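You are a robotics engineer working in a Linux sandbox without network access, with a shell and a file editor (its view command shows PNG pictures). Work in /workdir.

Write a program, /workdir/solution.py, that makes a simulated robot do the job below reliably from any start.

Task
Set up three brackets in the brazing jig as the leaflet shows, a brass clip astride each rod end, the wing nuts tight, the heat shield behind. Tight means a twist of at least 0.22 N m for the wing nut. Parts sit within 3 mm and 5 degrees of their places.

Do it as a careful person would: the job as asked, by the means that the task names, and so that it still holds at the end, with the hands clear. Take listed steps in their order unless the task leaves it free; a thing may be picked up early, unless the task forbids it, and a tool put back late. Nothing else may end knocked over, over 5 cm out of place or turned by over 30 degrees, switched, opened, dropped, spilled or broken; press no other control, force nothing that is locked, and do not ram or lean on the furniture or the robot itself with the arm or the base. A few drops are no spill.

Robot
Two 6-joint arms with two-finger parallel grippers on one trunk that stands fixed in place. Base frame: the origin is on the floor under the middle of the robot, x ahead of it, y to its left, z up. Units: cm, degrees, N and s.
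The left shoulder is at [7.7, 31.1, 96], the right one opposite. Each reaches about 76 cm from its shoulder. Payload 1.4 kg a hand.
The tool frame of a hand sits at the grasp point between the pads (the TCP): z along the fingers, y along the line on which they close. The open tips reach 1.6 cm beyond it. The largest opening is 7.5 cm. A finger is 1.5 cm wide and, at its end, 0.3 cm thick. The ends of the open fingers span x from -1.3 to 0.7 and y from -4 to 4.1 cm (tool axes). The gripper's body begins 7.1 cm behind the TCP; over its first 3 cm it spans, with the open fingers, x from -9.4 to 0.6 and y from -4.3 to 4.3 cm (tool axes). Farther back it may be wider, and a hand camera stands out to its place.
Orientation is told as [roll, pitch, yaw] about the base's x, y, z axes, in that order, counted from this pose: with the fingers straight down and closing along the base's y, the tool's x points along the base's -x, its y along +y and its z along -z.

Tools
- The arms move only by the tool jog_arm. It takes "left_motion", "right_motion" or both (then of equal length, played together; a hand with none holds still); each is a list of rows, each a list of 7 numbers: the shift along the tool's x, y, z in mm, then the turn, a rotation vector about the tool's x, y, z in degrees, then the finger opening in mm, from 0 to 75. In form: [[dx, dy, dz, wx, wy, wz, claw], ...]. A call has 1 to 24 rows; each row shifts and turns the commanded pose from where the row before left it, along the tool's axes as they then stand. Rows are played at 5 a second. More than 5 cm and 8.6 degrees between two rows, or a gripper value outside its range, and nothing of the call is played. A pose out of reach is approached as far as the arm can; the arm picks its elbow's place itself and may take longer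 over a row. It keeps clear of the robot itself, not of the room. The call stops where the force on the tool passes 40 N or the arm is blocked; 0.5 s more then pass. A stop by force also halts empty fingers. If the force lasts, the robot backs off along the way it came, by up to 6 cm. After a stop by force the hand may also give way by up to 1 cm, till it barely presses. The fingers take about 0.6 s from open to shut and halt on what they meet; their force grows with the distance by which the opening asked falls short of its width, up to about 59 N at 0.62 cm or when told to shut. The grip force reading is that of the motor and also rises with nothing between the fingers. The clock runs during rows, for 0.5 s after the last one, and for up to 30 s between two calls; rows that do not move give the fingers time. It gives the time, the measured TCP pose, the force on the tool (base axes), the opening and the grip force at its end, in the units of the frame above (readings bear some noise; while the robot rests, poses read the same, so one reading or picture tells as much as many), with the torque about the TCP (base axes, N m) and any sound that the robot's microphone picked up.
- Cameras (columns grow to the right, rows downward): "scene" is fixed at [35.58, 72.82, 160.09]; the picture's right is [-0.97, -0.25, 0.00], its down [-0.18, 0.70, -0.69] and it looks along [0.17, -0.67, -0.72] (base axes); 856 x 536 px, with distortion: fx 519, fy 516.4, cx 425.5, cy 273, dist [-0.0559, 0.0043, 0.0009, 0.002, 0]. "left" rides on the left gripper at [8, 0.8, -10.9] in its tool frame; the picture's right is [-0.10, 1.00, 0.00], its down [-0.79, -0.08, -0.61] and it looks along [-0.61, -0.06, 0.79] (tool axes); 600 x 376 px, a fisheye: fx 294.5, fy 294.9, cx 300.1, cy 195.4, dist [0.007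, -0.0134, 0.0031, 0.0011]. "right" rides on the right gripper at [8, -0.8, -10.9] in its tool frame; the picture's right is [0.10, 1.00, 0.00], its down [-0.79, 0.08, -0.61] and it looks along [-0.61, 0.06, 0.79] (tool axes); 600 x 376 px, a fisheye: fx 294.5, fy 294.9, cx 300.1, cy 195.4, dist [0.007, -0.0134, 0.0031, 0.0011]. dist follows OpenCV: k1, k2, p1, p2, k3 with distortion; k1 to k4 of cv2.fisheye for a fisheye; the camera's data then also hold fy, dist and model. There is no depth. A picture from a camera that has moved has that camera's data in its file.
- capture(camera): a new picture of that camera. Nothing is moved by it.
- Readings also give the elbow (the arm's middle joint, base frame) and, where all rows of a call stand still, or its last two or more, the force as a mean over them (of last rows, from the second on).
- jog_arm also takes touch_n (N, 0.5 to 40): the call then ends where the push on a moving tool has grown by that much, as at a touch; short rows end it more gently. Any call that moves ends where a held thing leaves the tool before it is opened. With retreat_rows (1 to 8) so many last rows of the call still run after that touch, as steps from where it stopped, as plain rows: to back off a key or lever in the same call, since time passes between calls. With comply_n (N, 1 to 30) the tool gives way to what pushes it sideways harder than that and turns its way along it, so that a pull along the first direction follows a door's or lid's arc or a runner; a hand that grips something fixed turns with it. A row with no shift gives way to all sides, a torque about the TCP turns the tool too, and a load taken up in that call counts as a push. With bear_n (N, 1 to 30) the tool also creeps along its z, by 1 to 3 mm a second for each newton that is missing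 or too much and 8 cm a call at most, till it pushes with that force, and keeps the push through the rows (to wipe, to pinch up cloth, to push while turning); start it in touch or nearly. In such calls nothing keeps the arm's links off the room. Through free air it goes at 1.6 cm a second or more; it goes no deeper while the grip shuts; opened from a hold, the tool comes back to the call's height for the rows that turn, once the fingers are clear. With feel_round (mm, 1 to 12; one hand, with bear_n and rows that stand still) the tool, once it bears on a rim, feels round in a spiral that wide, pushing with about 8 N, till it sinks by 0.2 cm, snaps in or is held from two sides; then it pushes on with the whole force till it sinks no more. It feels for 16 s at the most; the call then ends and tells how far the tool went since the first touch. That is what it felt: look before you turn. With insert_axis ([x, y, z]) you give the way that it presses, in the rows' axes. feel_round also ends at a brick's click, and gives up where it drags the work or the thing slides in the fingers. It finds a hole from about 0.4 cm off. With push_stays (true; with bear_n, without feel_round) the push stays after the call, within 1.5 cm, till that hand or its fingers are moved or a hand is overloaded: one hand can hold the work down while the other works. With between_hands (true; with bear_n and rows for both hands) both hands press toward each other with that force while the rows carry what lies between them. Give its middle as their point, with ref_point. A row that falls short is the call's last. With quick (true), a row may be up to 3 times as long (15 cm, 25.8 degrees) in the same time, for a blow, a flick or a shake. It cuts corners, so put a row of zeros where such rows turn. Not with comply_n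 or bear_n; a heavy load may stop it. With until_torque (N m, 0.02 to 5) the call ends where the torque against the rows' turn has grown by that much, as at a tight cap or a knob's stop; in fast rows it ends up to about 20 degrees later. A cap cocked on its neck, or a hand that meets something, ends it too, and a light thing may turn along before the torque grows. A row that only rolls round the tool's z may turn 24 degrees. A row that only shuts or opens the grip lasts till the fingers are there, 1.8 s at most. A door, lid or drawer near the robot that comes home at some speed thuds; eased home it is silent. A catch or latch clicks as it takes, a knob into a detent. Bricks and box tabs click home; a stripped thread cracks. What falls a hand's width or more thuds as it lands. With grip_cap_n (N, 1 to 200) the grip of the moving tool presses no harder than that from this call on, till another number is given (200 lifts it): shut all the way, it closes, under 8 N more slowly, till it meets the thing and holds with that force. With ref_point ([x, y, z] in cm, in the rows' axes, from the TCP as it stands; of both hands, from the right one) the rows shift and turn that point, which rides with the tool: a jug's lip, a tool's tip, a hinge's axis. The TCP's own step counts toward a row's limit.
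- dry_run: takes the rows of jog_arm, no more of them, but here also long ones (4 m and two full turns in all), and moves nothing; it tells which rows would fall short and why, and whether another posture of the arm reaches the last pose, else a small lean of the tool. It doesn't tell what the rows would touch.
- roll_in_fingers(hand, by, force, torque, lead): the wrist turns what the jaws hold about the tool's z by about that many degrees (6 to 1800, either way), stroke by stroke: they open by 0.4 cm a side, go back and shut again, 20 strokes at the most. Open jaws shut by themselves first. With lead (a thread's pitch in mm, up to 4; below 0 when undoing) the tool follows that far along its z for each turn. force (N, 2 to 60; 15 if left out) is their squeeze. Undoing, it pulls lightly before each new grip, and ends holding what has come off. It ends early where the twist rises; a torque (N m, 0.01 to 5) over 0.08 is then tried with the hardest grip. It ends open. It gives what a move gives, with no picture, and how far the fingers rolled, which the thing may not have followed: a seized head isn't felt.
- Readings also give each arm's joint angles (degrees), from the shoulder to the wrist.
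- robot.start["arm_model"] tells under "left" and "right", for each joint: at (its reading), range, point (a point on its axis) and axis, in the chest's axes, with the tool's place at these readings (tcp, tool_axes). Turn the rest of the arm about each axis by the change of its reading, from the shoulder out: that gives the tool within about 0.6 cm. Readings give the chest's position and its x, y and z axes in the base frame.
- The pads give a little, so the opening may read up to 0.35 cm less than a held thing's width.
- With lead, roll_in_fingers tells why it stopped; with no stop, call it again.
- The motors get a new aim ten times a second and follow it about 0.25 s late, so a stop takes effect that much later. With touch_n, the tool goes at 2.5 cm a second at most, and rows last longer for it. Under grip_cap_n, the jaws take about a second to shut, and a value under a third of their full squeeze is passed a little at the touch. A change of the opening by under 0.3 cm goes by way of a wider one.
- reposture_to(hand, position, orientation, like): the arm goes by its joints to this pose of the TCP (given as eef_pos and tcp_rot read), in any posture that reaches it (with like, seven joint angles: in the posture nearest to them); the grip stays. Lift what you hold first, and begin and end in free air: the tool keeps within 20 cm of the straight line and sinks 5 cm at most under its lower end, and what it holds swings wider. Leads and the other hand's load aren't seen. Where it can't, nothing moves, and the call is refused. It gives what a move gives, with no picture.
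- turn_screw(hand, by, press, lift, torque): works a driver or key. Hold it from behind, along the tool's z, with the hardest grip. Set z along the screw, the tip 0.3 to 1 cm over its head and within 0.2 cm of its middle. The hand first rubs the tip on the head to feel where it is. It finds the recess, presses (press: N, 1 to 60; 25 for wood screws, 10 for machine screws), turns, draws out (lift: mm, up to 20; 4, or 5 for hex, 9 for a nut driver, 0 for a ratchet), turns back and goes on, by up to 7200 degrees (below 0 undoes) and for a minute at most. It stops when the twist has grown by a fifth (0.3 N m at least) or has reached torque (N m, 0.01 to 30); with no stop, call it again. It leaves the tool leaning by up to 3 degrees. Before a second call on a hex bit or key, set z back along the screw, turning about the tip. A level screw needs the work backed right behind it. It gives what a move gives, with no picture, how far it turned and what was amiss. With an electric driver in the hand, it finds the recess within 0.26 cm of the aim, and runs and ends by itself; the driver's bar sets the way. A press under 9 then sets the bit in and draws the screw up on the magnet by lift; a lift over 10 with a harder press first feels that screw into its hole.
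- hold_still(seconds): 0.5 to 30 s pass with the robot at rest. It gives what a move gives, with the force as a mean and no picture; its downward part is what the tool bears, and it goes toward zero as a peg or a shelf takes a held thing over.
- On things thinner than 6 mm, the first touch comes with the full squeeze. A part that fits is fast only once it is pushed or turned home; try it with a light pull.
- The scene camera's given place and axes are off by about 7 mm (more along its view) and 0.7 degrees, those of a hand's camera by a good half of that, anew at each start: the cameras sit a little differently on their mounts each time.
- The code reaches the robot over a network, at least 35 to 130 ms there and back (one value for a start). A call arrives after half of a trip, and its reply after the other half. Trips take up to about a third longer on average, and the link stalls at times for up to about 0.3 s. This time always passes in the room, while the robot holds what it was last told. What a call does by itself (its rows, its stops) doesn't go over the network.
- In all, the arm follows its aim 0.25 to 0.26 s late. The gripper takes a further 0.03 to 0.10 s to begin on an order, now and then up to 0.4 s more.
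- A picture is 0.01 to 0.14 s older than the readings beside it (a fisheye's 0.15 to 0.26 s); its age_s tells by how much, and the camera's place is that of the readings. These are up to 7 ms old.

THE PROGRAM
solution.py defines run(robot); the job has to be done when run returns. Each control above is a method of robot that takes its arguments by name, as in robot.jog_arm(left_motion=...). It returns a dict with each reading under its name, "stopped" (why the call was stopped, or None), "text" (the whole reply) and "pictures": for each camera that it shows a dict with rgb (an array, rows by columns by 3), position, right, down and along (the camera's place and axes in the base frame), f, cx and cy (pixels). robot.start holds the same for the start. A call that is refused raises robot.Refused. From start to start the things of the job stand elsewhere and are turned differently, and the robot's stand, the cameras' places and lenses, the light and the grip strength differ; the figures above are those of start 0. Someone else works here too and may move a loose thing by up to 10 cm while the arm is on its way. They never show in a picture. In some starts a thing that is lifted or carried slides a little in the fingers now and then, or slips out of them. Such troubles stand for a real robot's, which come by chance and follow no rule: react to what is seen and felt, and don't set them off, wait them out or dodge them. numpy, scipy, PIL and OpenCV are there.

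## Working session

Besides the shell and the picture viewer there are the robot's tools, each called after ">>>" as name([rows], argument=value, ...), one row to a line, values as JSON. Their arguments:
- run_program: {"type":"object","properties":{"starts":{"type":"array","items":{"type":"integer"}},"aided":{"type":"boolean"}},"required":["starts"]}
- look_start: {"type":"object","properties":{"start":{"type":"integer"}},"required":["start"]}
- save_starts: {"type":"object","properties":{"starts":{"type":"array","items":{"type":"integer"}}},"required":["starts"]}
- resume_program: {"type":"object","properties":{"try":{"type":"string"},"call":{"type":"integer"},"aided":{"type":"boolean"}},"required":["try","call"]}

Start 0 reads:
clock: 0.0
left_eef_pos: [26.47, 45.9, 100.7]
left_tcp_rot: [0.3, 0.2, 0.4]
left_wrist_force: [1.0, -0.1, -0.3]
left_moment: [0.01, 0.0, 0.02]
left_gripper_width: 7.49
left_grip_force: 0.1
left_joint angles: [-32.4, 5.3, 0.0, 92.9, 81.8, 90.4, -32.0]
left_elbow: [9.81, 32.4, 122.31]
right_eef_pos: [25.8, -46.73, 100.8]
right_tcp_rot: [-0.6, 0.2, -0.6]
right_wrist_force: [1.5, -1.1, 0.2]
right_moment: [0.03, 0.0, -0.03]
right_gripper_width: 7.49
right_grip_force: 0.1
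right_joint angles: [-34.4, 4.9, 0.0, 93.1, 81.8, 90.6, -33.8]
right_elbow: [9.5, -32.4, 122.3]
chest position: [-0.01, -0.01, 96.01]
chest axes: [[1.0, 0.0, 0.0], [0.0, 1.0, 0.0], [0.0, 0.0, 1.0]]
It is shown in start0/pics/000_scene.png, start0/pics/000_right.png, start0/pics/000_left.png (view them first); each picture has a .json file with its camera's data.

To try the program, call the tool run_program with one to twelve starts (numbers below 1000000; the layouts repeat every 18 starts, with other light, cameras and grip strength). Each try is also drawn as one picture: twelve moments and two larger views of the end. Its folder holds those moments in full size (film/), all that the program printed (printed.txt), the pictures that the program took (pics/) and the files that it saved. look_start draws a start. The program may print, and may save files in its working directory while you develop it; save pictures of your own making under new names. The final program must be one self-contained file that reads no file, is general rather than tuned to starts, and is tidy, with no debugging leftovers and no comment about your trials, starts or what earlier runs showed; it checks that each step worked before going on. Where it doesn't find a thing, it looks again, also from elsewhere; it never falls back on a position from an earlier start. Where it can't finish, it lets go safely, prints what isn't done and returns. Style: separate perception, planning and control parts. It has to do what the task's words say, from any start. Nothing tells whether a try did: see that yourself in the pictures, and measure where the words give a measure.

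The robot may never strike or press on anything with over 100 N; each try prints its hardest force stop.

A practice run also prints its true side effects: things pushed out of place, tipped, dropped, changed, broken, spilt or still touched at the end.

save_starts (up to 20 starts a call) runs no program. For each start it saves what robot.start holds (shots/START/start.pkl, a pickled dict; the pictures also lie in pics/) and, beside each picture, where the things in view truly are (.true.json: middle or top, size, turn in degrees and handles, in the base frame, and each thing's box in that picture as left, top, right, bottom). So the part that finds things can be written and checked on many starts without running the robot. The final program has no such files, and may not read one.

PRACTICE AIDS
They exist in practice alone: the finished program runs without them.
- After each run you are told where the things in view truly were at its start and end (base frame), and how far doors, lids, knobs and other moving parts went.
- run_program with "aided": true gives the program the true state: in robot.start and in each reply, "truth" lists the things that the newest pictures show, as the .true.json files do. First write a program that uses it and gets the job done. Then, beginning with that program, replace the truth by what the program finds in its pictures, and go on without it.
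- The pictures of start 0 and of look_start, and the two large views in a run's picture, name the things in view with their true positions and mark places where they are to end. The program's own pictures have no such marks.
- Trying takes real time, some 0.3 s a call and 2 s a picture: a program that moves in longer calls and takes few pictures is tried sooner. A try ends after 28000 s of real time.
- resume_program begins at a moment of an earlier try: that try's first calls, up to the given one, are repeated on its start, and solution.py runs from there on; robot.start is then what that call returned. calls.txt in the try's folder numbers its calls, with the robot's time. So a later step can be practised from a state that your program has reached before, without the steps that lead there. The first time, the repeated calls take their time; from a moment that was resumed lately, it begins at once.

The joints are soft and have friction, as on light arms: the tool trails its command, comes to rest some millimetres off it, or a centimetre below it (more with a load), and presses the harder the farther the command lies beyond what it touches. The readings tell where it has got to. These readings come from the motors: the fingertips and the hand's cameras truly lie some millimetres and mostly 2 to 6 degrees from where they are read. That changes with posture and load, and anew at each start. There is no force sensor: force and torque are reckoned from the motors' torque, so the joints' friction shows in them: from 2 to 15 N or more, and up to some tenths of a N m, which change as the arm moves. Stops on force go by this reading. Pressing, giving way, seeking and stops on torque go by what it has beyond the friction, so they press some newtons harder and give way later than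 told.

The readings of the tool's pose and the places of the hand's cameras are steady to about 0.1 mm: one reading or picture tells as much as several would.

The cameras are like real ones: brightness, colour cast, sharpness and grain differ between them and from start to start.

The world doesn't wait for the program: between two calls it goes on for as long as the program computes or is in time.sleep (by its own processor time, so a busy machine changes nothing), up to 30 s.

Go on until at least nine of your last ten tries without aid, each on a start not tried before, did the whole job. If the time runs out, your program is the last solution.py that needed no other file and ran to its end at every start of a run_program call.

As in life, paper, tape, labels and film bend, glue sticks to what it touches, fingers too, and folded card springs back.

```bash
cd /workdir; ls -laR . | head -50; for f in start0/pics/*.json; do echo $f; cat $f; echo; done; nproc; free -g; python3 -c "import numpy, scipy, cv2, PIL; print(numpy.__version__, scipy.__version__, cv2.__version__, PIL.__version__)"; python3 --version; pip list 2>/dev/null
```

```text
.:
total 16
drwxr-xr-x  4 agent agent 4096 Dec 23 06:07 .
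drwxr-xr-x 22 root  root  4096 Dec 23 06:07 ..
drwxr-xr-x  2 agent agent 4096 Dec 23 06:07 pics
drwxr-xr-x  3 agent agent 4096 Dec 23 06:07 start0

./pics:
total 8
drwxr-xr-x 2 agent agent 4096 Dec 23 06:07 .
drwxr-xr-x 4 agent agent 4096 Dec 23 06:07 ..

./start0:
total 12
drwxr-xr-x 3 agent agent 4096 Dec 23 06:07 .
drwxr-xr-x 4 agent agent 4096 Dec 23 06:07 ..
drwxr-xr-x 2 agent agent 4096 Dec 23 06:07 pics

./start0/pics:
total 1316
drwxr-xr-x 2 agent agent   4096 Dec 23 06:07 .
drwxr-xr-x 3 agent agent   4096 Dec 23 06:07 ..
-rw-r--r-- 1 agent agent    269 Jan  1  1970 000_left.json
-rw-r--r-- 1 agent agent 335908 Jan  1  1970 000_left.png
-rw-r--r-- 1 agent agent    273 Jan  1  1970 000_right.json
-rw-r--r-- 1 agent agent 345684 Jan  1  1970 000_right.png
-rw-r--r-- 1 agent agent    274 Jan  1  1970 000_scene.json
-rw-r--r-- 1 agent agent 636035 Jan  1  1970 000_scene.png
start0/pics/000_left.json
{"position": [18.54, 46.55, 111.7], "right": [0.0914, 0.9958, 0.0069], "down": [0.79, -0.0767, 0.6083], "along": [0.6064, -0.0501, -0.7937], "f": 294.5, "cx": 300.1, "cy": 195.4, "fy": 294.9, "dist": [0.007, -0.0134, 0.0031, 0.0011], "model": "fisheye", "age_s": 0.185}
start0/pics/000_right.json
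{"position": [17.83, -47.29, 111.87], "right": [-0.0864, 0.9962, -0.0095], "down": [0.7897, 0.0743, 0.6091], "along": [0.6075, 0.0451, -0.7931], "f": 294.5, "cx": 300.1, "cy": 195.4, "fy": 294.9, "dist": [0.007, -0.0134, 0.0031, 0.0011], "model": "fisheye", "age_s": 0.255}
start0/pics/000_scene.json
{"position": [35.58, 72.82, 160.09], "right": [-0.9682, -0.2503, 0.0], "down": [-0.1802, 0.6969, -0.6942], "along": [0.1738, -0.6721, -0.7198], "f": 519.0, "cx": 425.5, "cy": 273.0, "fy": 516.4, "dist": [-0.0559, 0.0043, 0.0009, 0.002, 0], "model": "radial", "age_s": 0.072}
2
               total        used        free      shared  buff/cache   available
Mem:               3           0           3           0           0           3
Swap:              0           0           0
2.3.5 1.16.1 4.12.0 12.3.0
Python 3.13.15
```

View /workdir/start0/pics/000_scene.png

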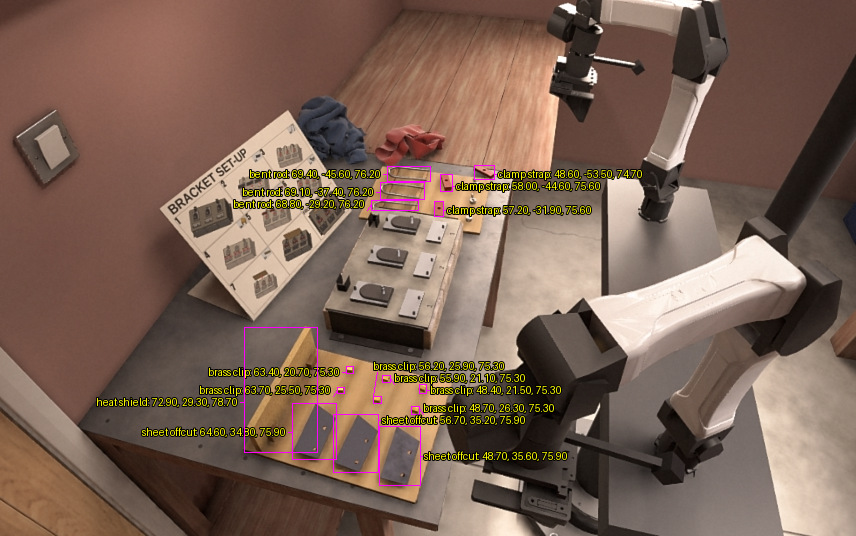

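View /workdir/start0/pics/000_right.png

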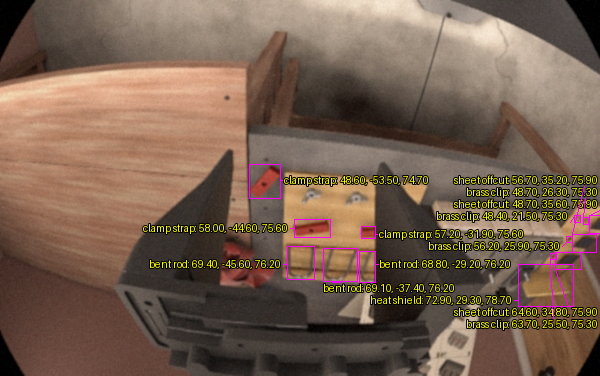

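View /workdir/start0/pics/000_left.png

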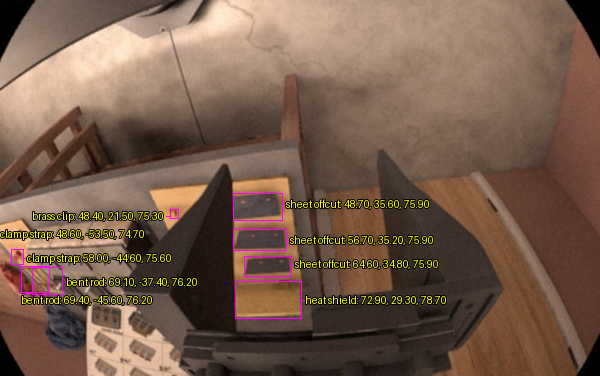

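>>> save_starts(starts=[0,1,2,3,4,5,6,7,8,9,10,11,12,13,14,15,16,17])

```text
shots/0: start.pkl, pics/000_scene.true.json, pics/000_right.true.json, pics/000_left.true.json
shots/1: start.pkl, pics/000_scene.true.json, pics/000_right.true.json, pics/000_left.true.json
shots/2: start.pkl, pics/000_scene.true.json, pics/000_right.true.json, pics/000_left.true.json
shots/3: start.pkl, pics/000_scene.true.json, pics/000_right.true.json, pics/000_left.true.json
shots/4: start.pkl, pics/000_scene.true.json, pics/000_right.true.json, pics/000_left.true.json
shots/5: start.pkl, pics/000_scene.true.json, pics/000_right.true.json, pics/000_left.true.json
shots/6: start.pkl, pics/000_scene.true.json, pics/000_right.true.json, pics/000_left.true.json
shots/7: start.pkl, pics/000_scene.true.json, pics/000_right.true.json, pics/000_left.true.json
shots/8: start.pkl, pics/000_scene.true.json, pics/000_right.true.json, pics/000_left.true.json
shots/9: start.pkl, pics/000_scene.true.json, pics/000_right.true.json, pics/000_left.true.json
shots/10: start.pkl, pics/000_scene.true.json, pics/000_right.true.json, pics/000_left.true.json
shots/11: start.pkl, pics/000_scene.true.json, pics/000_right.true.json, pics/000_left.true.json
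shots/12: start.pkl, pics/000_scene.true.json, pics/000_right.true.json, pics/000_left.true.json
shots/13: start.pkl, pics/000_scene.true.json, pics/000_right.true.json, pics/000_left.true.json
shots/14: start.pkl, pics/000_scene.true.json, pics/000_right.true.json, pics/000_left.true.json
shots/15: start.pkl, pics/000_scene.true.json, pics/000_right.true.json, pics/000_left.true.json
shots/16: start.pkl, pics/000_scene.true.json, pics/000_right.true.json, pics/000_left.true.json
shots/17: start.pkl, pics/000_scene.true.json, pics/000_right.true.json, pics/000_left.true.json
```

```bash
cd /workdir; ls -la shots/0 shots/0/pics; python3 -c "
import json
for c in ['scene','left','right']:
    d=json.load(open(f'shots/0/pics/000_{c}.true.json'))
    print(c, type(d))
    if isinstance(d,dict):
        for k,v in d.items():
            if isinstance(v,list):
                print(k)
                for e in v: print('  ',e)
            else: print(k,v)
    else:
        for e in d: print('  ',e)
"
python3 -c "
import pickle
d=pickle.load(open('shots/0/start.pkl','rb'))
for k,v in d.items():
    if k=='pictures':
        for c,p in v.items(): print(c,{a:(b if a!='rgb' else b.shape) for a,b in p.items()})
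    else: print(k,':',v)
"
```

```text
shots/0:
total 2684
drwxr-xr-x  3 agent agent    4096 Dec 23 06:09 .
drwxr-xr-x 20 agent agent    4096 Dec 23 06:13 ..
drwxr-xr-x  2 agent agent    4096 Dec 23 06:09 pics
-rw-r--r--  1 agent agent 2734974 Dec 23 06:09 start.pkl

shots/0/pics:
total 1332
drwxr-xr-x 2 agent agent   4096 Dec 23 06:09 .
drwxr-xr-x 3 agent agent   4096 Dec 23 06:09 ..
-rw-r--r-- 1 agent agent    269 Jan  1  1970 000_left.json
-rw-r--r-- 1 agent agent 342775 Jan  1  1970 000_left.png
-rw-r--r-- 1 agent agent   2408 Jan  1  1970 000_left.true.json
-rw-r--r-- 1 agent agent    273 Jan  1  1970 000_right.json
-rw-r--r-- 1 agent agent 344857 Jan  1  1970 000_right.png
-rw-r--r-- 1 agent agent   2560 Jan  1  1970 000_right.true.json
-rw-r--r-- 1 agent agent    274 Jan  1  1970 000_scene.json
-rw-r--r-- 1 agent agent 634963 Jan  1  1970 000_scene.png
-rw-r--r-- 1 agent agent   2618 Jan  1  1970 000_scene.true.json
scene <class 'dict'>
time_s 0.0
things
   {'name': 'sheet offcut', 'centre': [48.7, 35.6, 75.9], 'size': [9.8, 4.8, 0.2], 'yaw': -91.0, 'tilt': 0, 'foot_top_z': [75.8, 76.0], 'box': [379, 426, 420, 485]}
   {'name': 'bent rod', 'centre': [68.8, -29.2, 76.2], 'size': [5.4, 11.7, 0.6], 'yaw': -87.0, 'tilt': 0, 'foot_top_z': [75.9, 76.5], 'box': [371, 200, 418, 210]}
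   {'name': 'clamp strap', 'centre': [57.2, -31.9, 75.6], 'size': [6.4, 2.0, 1.4], 'yaw': -80.0, 'tilt': 0, 'foot_top_z': [74.9, 76.3], 'box': [434, 201, 443, 216]}
   {'name': 'brass clip', 'centre': [48.7, 26.3, 75.3], 'size': [1.0, 1.2, 0.8], 'yaw': -93.0, 'tilt': 0, 'foot_top_z': [74.9, 75.7], 'box': [411, 406, 419, 414]}
   {'name': 'brass clip', 'centre': [48.4, 21.5, 75.3], 'size': [1.0, 1.2, 0.8], 'yaw': -100.0, 'tilt': 0, 'foot_top_z': [74.9, 75.7], 'box': [419, 384, 426, 393]}
   {'name': 'sheet offcut', 'centre': [56.7, 35.2, 75.9], 'size': [9.8, 4.8, 0.2], 'yaw': -96.0, 'tilt': 0, 'foot_top_z': [75.8, 76.0], 'box': [333, 414, 378, 472]}
   {'name': 'bent rod', 'centre': [69.1, -37.4, 76.2], 'size': [5.4, 11.7, 0.6], 'yaw': -90.0, 'tilt': 0, 'foot_top_z': [75.9, 76.5], 'box': [380, 182, 424, 199]}
   {'name': 'clamp strap', 'centre': [58.0, -44.6, 75.6], 'size': [6.4, 2.0, 1.4], 'yaw': 112.0, 'tilt': 0, 'foot_top_z': [74.9, 76.3], 'box': [440, 174, 452, 191]}
   {'name': 'brass clip', 'centre': [56.2, 25.9, 75.3], 'size': [1.0, 1.2, 0.8], 'yaw': -86.0, 'tilt': 0, 'foot_top_z': [74.9, 75.7], 'box': [373, 396, 381, 403]}
   {'name': 'brass clip', 'centre': [55.9, 21.1, 75.3], 'size': [1.0, 1.2, 0.8], 'yaw': -93.0, 'tilt': 0, 'foot_top_z': [74.9, 75.7], 'box': [382, 375, 390, 382]}
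   {'name': 'sheet offcut', 'centre': [64.6, 34.8, 75.9], 'size': [9.8, 4.8, 0.2], 'yaw': -92.0, 'tilt': 0, 'foot_top_z': [75.8, 76.0], 'box': [292, 403, 336, 459]}
   {'name': 'bent rod', 'centre': [69.4, -45.6, 76.2], 'size': [5.4, 11.7, 0.6], 'yaw': -86.0, 'tilt': 0, 'foot_top_z': [75.9, 76.5], 'box': [387, 166, 430, 181]}
   {'name': 'clamp strap', 'centre': [48.6, -53.5, 74.7], 'size': [6.4, 2.0, 1.4], 'yaw': 149.0, 'tilt': 0, 'foot_top_z': [74.0, 75.4], 'box': [474, 165, 494, 179]}
   {'name': 'brass clip', 'centre': [63.7, 25.5, 75.3], 'size': [1.0, 1.2, 0.8], 'yaw': -79.0, 'tilt': 0, 'foot_top_z': [74.9, 75.7], 'box': [337, 387, 344, 393]}
   {'name': 'brass clip', 'centre': [63.4, 20.7, 75.3], 'size': [1.0, 1.2, 0.8], 'yaw': -86.0, 'tilt': 0, 'foot_top_z': [74.9, 75.7], 'box': [346, 366, 353, 373]}
   {'name': 'heat shield', 'centre': [72.9, 29.3, 78.7], 'size': [23.0, 1.2, 7.6], 'yaw': -93.0, 'tilt': 0, 'foot_top_z': [74.9, 82.5], 'box': [244, 327, 317, 452]}
left <class 'dict'>
time_s 0.0
things
   {'name': 'sheet offcut', 'centre': [48.7, 35.6, 75.9], 'size': [9.8, 4.8, 0.2], 'yaw': -91.0, 'tilt': 0, 'foot_top_z': [75.8, 76.0], 'box': [233, 193, 282, 220]}
   {'name': 'bent rod', 'centre': [68.8, -29.2, 76.2], 'size': [5.4, 11.7, 0.6], 'yaw': -87.0, 'tilt': 0, 'foot_top_z': [75.9, 76.5]}
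   {'name': 'clamp strap', 'centre': [57.2, -31.9, 75.6], 'size': [6.4, 2.0, 1.4], 'yaw': -80.0, 'tilt': 0, 'foot_top_z': [74.9, 76.3]}
   {'name': 'brass clip', 'centre': [48.7, 26.3, 75.3], 'size': [1.0, 1.2, 0.8], 'yaw': -93.0, 'tilt': 0, 'foot_top_z': [74.9, 75.7]}
   {'name': 'brass clip', 'centre': [48.4, 21.5, 75.3], 'size': [1.0, 1.2, 0.8], 'yaw': -100.0, 'tilt': 0, 'foot_top_z': [74.9, 75.7], 'box': [170, 209, 178, 218]}
   {'name': 'sheet offcut', 'centre': [56.7, 35.2, 75.9], 'size': [9.8, 4.8, 0.2], 'yaw': -96.0, 'tilt': 0, 'foot_top_z': [75.8, 76.0], 'box': [233, 229, 286, 250]}
   {'name': 'bent rod', 'centre': [69.1, -37.4, 76.2], 'size': [5.4, 11.7, 0.6], 'yaw': -90.0, 'tilt': 0, 'foot_top_z': [75.9, 76.5], 'box': [32, 267, 62, 294]}
   {'name': 'clamp strap', 'centre': [58.0, -44.6, 75.6], 'size': [6.4, 2.0, 1.4], 'yaw': 112.0, 'tilt': 0, 'foot_top_z': [74.9, 76.3], 'box': [11, 249, 23, 264]}
   {'name': 'brass clip', 'centre': [56.2, 25.9, 75.3], 'size': [1.0, 1.2, 0.8], 'yaw': -86.0, 'tilt': 0, 'foot_top_z': [74.9, 75.7]}
   {'name': 'brass clip', 'centre': [55.9, 21.1, 75.3], 'size': [1.0, 1.2, 0.8], 'yaw': -93.0, 'tilt': 0, 'foot_top_z': [74.9, 75.7]}
   {'name': 'sheet offcut', 'centre': [64.6, 34.8, 75.9], 'size': [9.8, 4.8, 0.2], 'yaw': -92.0, 'tilt': 0, 'foot_top_z': [75.8, 76.0], 'box': [244, 256, 291, 276]}
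   {'name': 'bent rod', 'centre': [69.4, -45.6, 76.2], 'size': [5.4, 11.7, 0.6], 'yaw': -86.0, 'tilt': 0, 'foot_top_z': [75.9, 76.5], 'box': [21, 266, 49, 292]}
   {'name': 'clamp strap', 'centre': [48.6, -53.5, 74.7], 'size': [6.4, 2.0, 1.4], 'yaw': 149.0, 'tilt': 0, 'foot_top_z': [74.0, 75.4], 'box': [-16, 224, -4, 243]}
   {'name': 'brass clip', 'centre': [63.7, 25.5, 75.3], 'size': [1.0, 1.2, 0.8], 'yaw': -79.0, 'tilt': 0, 'foot_top_z': [74.9, 75.7]}
   {'name': 'brass clip', 'centre': [63.4, 20.7, 75.3], 'size': [1.0, 1.2, 0.8], 'yaw': -86.0, 'tilt': 0, 'foot_top_z': [74.9, 75.7]}
   {'name': 'heat shield', 'centre': [72.9, 29.3, 78.7], 'size': [23.0, 1.2, 7.6], 'yaw': -93.0, 'tilt': 0, 'foot_top_z': [74.9, 82.5], 'box': [235, 281, 301, 318]}
right <class 'dict'>
time_s 0.0
things
   {'name': 'sheet offcut', 'centre': [48.7, 35.6, 75.9], 'size': [9.8, 4.8, 0.2], 'yaw': -91.0, 'tilt': 0, 'foot_top_z': [75.8, 76.0], 'box': [589, 215, 613, 233]}
   {'name': 'bent rod', 'centre': [68.8, -29.2, 76.2], 'size': [5.4, 11.7, 0.6], 'yaw': -87.0, 'tilt': 0, 'foot_top_z': [75.9, 76.5], 'box': [359, 251, 375, 282]}
   {'name': 'clamp strap', 'centre': [57.2, -31.9, 75.6], 'size': [6.4, 2.0, 1.4], 'yaw': -80.0, 'tilt': 0, 'foot_top_z': [74.9, 76.3], 'box': [361, 226, 375, 238]}
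   {'name': 'brass clip', 'centre': [48.7, 26.3, 75.3], 'size': [1.0, 1.2, 0.8], 'yaw': -93.0, 'tilt': 0, 'foot_top_z': [74.9, 75.7], 'box': [583, 217, 588, 224]}
   {'name': 'brass clip', 'centre': [48.4, 21.5, 75.3], 'size': [1.0, 1.2, 0.8], 'yaw': -100.0, 'tilt': 0, 'foot_top_z': [74.9, 75.7], 'box': [574, 215, 580, 222]}
   {'name': 'sheet offcut', 'centre': [56.7, 35.2, 75.9], 'size': [9.8, 4.8, 0.2], 'yaw': -96.0, 'tilt': 0, 'foot_top_z': [75.8, 76.0], 'box': [572, 234, 596, 252]}
   {'name': 'bent rod', 'centre': [69.1, -37.4, 76.2], 'size': [5.4, 11.7, 0.6], 'yaw': -90.0, 'tilt': 0, 'foot_top_z': [75.9, 76.5], 'box': [323, 248, 357, 281]}
   {'name': 'clamp strap', 'centre': [58.0, -44.6, 75.6], 'size': [6.4, 2.0, 1.4], 'yaw': 112.0, 'tilt': 0, 'foot_top_z': [74.9, 76.3], 'box': [294, 219, 330, 237]}
   {'name': 'brass clip', 'centre': [56.2, 25.9, 75.3], 'size': [1.0, 1.2, 0.8], 'yaw': -86.0, 'tilt': 0, 'foot_top_z': [74.9, 75.7], 'box': [566, 236, 572, 242]}
   {'name': 'brass clip', 'centre': [55.9, 21.1, 75.3], 'size': [1.0, 1.2, 0.8], 'yaw': -93.0, 'tilt': 0, 'foot_top_z': [74.9, 75.7]}
   {'name': 'sheet offcut', 'centre': [64.6, 34.8, 75.9], 'size': [9.8, 4.8, 0.2], 'yaw': -92.0, 'tilt': 0, 'foot_top_z': [75.8, 76.0], 'box': [555, 252, 581, 269]}
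   {'name': 'bent rod', 'centre': [69.4, -45.6, 76.2], 'size': [5.4, 11.7, 0.6], 'yaw': -86.0, 'tilt': 0, 'foot_top_z': [75.9, 76.5], 'box': [287, 246, 314, 279]}
   {'name': 'clamp strap', 'centre': [48.6, -53.5, 74.7], 'size': [6.4, 2.0, 1.4], 'yaw': 149.0, 'tilt': 0, 'foot_top_z': [74.0, 75.4], 'box': [249, 164, 280, 198]}
   {'name': 'brass clip', 'centre': [63.7, 25.5, 75.3], 'size': [1.0, 1.2, 0.8], 'yaw': -79.0, 'tilt': 0, 'foot_top_z': [74.9, 75.7], 'box': [550, 253, 556, 259]}
   {'name': 'brass clip', 'centre': [63.4, 20.7, 75.3], 'size': [1.0, 1.2, 0.8], 'yaw': -86.0, 'tilt': 0, 'foot_top_z': [74.9, 75.7]}
   {'name': 'heat shield', 'centre': [72.9, 29.3, 78.7], 'size': [23.0, 1.2, 7.6], 'yaw': -93.0, 'tilt': 0, 'foot_top_z': [74.9, 82.5], 'box': [518, 264, 573, 306]}
stopped : None
text : clock: 0.0
left_eef_pos: [26.47, 45.9, 100.7]
left_tcp_rot: [0.3, 0.2, 0.4]
left_wrist_force: [1.0, -0.1, -0.3]
left_moment: [0.01, 0.0, 0.02]
left_gripper_width: 7.49
left_grip_force: 0.1
left_joint angles: [-32.4, 5.3, 0.0, 92.9, 81.8, 90.4, -32.0]
left_elbow: [9.81, 32.4, 122.31]
right_eef_pos: [25.8, -46.73, 100.8]
right_tcp_rot: [-0.6, 0.2, -0.6]
right_wrist_force: [1.5, -1.1, 0.2]
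right_moment: [0.03, 0.0, -0.03]
right_gripper_width: 7.49
right_grip_force: 0.1
right_joint angles: [-34.4, 4.9, 0.0, 93.1, 81.8, 90.6, -33.8]
right_elbow: [9.5, -32.4, 122.3]
chest position: [-0.01, -0.01, 96.01]
chest axes: [[1.0, 0.0, 0.0], [0.0, 1.0, 0.0], [0.0, 0.0, 1.0]]
clock : 0.0
left_eef_pos : [26.47, 45.9, 100.7]
left_tcp_rot : [0.3, 0.2, 0.4]
left_wrist_force : [1.0, -0.1, -0.3]
left_moment : [0.01, 0.0, 0.02]
left_gripper_width : 7.49
left_grip_force : 0.1
left_joint angles : [-32.4, 5.3, 0.0, 92.9, 81.8, 90.4, -32.0]
left_elbow : [9.81, 32.4, 122.31]
right_eef_pos : [25.8, -46.73, 100.8]
right_tcp_rot : [-0.6, 0.2, -0.6]
right_wrist_force : [1.5, -1.1, 0.2]
right_moment : [0.03, 0.0, -0.03]
right_gripper_width : 7.49
right_grip_force : 0.1
right_joint angles : [-34.4, 4.9, 0.0, 93.1, 81.8, 90.6, -33.8]
right_elbow : [9.5, -32.4, 122.3]
chest position : [-0.01, -0.01, 96.01]
chest axes : [[1.0, 0.0, 0.0], [0.0, 1.0, 0.0], [0.0, 0.0, 1.0]]
scene {'position': array([ 35.58,  72.82, 160.09]), 'right': array([-0.9682, -0.2503,  0.    ]), 'down': array([-0.1802,  0.6969, -0.6942]), 'along': array([ 0.1738, -0.6721, -0.7198]), 'f': 519.0, 'cx': 425.5, 'cy': 273.0, 'fy': 516.4, 'dist': array([-0.0559,  0.0043,  0.0009,  0.002 ,  0.    ]), 'model': 'radial', 'age_s': 0.072, 'rgb': (536, 856, 3)}
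right {'position': array([ 17.83, -47.29, 111.87]), 'right': array([-0.0864,  0.9962, -0.0095]), 'down': array([0.7897, 0.0743, 0.6091]), 'along': array([ 0.6075,  0.0451, -0.7931]), 'f': 294.5, 'cx': 300.1, 'cy': 195.4, 'fy': 294.9, 'dist': array([ 0.007 , -0.0134,  0.0031,  0.0011]), 'model': 'fisheye', 'age_s': 0.255, 'rgb': (376, 600, 3)}
left {'position': array([ 18.54,  46.55, 111.7 ]), 'right': array([0.0914, 0.9958, 0.0069]), 'down': array([ 0.79  , -0.0767,  0.6083]), 'along': array([ 0.6064, -0.0501, -0.7937]), 'f': 294.5, 'cx': 300.1, 'cy': 195.4, 'fy': 294.9, 'dist': array([ 0.007 , -0.0134,  0.0031,  0.0011]), 'model': 'fisheye', 'age_s': 0.185, 'rgb': (376, 600, 3)}
arm_model : {'left': {'at': [-32.41, 5.31, 0.0, 92.92, 81.77, 90.4, -31.98], 'range': [[-148.0, 173.0], [-88.0, 118.0], [0.0, 0.0], [2.0, 175.0], [-88.0, 88.0], [2.0, 178.0], [-118.0, 118.0]], 'point': [[6.0, 30.0, -4.09], [7.69, 31.07, 0.0], [7.69, 31.07, 0.0], [9.75, 32.38, 26.29], [30.95, 45.84, 28.72], [34.28, 47.96, 21.32], [30.93, 45.86, 17.79]], 'axis': [[0.0, 0.0, -1.0], [-0.536, 0.8442, 0.0], [0.0, 0.0, 0.0], [-0.536, 0.8442, 0.0], [-0.536, 0.8442, 0.0], [0.8442, 0.536, 0.0], [0.0037, -0.006, 1.0]], 'slides': [False, False, False, False, False, False, False], 'tcp': [26.48, 45.9, 4.71], 'tool_axes': [[-1.0, -0.0076, 0.0037], [-0.0076, 1.0, 0.006], [-0.0037, 0.006, -1.0]]}, 'right': {'at': [-34.36, 4.93, 0.0, 93.11, 81.76, 90.62, -33.81], 'range': [[-148.0, 173.0], [-88.0, 118.0], [0.0, 0.0], [2.0, 175.0], [-88.0, 88.0], [2.0, 178.0], [-118.0, 118.0]], 'point': [[6.0, -30.0, -4.09], [7.65, -31.13, 0.0], [7.65, -31.13, 0.0], [9.53, -32.41, 26.3], [30.24, -46.57, 28.82], [33.53, -48.82, 21.43], [30.25, -46.63, 17.89]], 'axis': [[0.0, 0.0, 1.0], [0.5644, 0.8255, 0.0], [0.0, 0.0, 0.0], [0.5644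, 0.8255, 0.0], [0.5644, 0.8255, 0.0], [-0.8255, 0.5644, -0.0035], [-0.0032, -0.0109, -0.9999]], 'slides': [False, False, False, False, False, False, False], 'tcp': [25.81, -46.73, 4.8], 'tool_axes': [[-1.0, 0.0096, 0.0031], [0.0096, 0.9999, -0.0109], [-0.0032, -0.0109, -0.9999]]}}
```

```bash
cd /workdir; mkdir -p v; python3 -c "
import cv2, numpy as np
ims=[cv2.imread(f'shots/{i}/pics/000_scene.png') for i in range(18)]
for k in range(3):
    g=np.vstack([np.hstack(ims[k*6+r*2:k*6+r*2+2]) for r in range(3)])
    cv2.imwrite(f'v/scenes{k}.png',g)
im=ims[0]
cv2.imwrite('v/leaf0.png',cv2.resize(im[100:330,150:370],None,fx=5,fy=5,interpolation=cv2.INTER_CUBIC))
cv2.imwrite('v/jig0.png',cv2.resize(im[150:370,310:510],None,fx=5,fy=5,interpolation=cv2.INTER_CUBIC))
"
```

```text
(no output)
```

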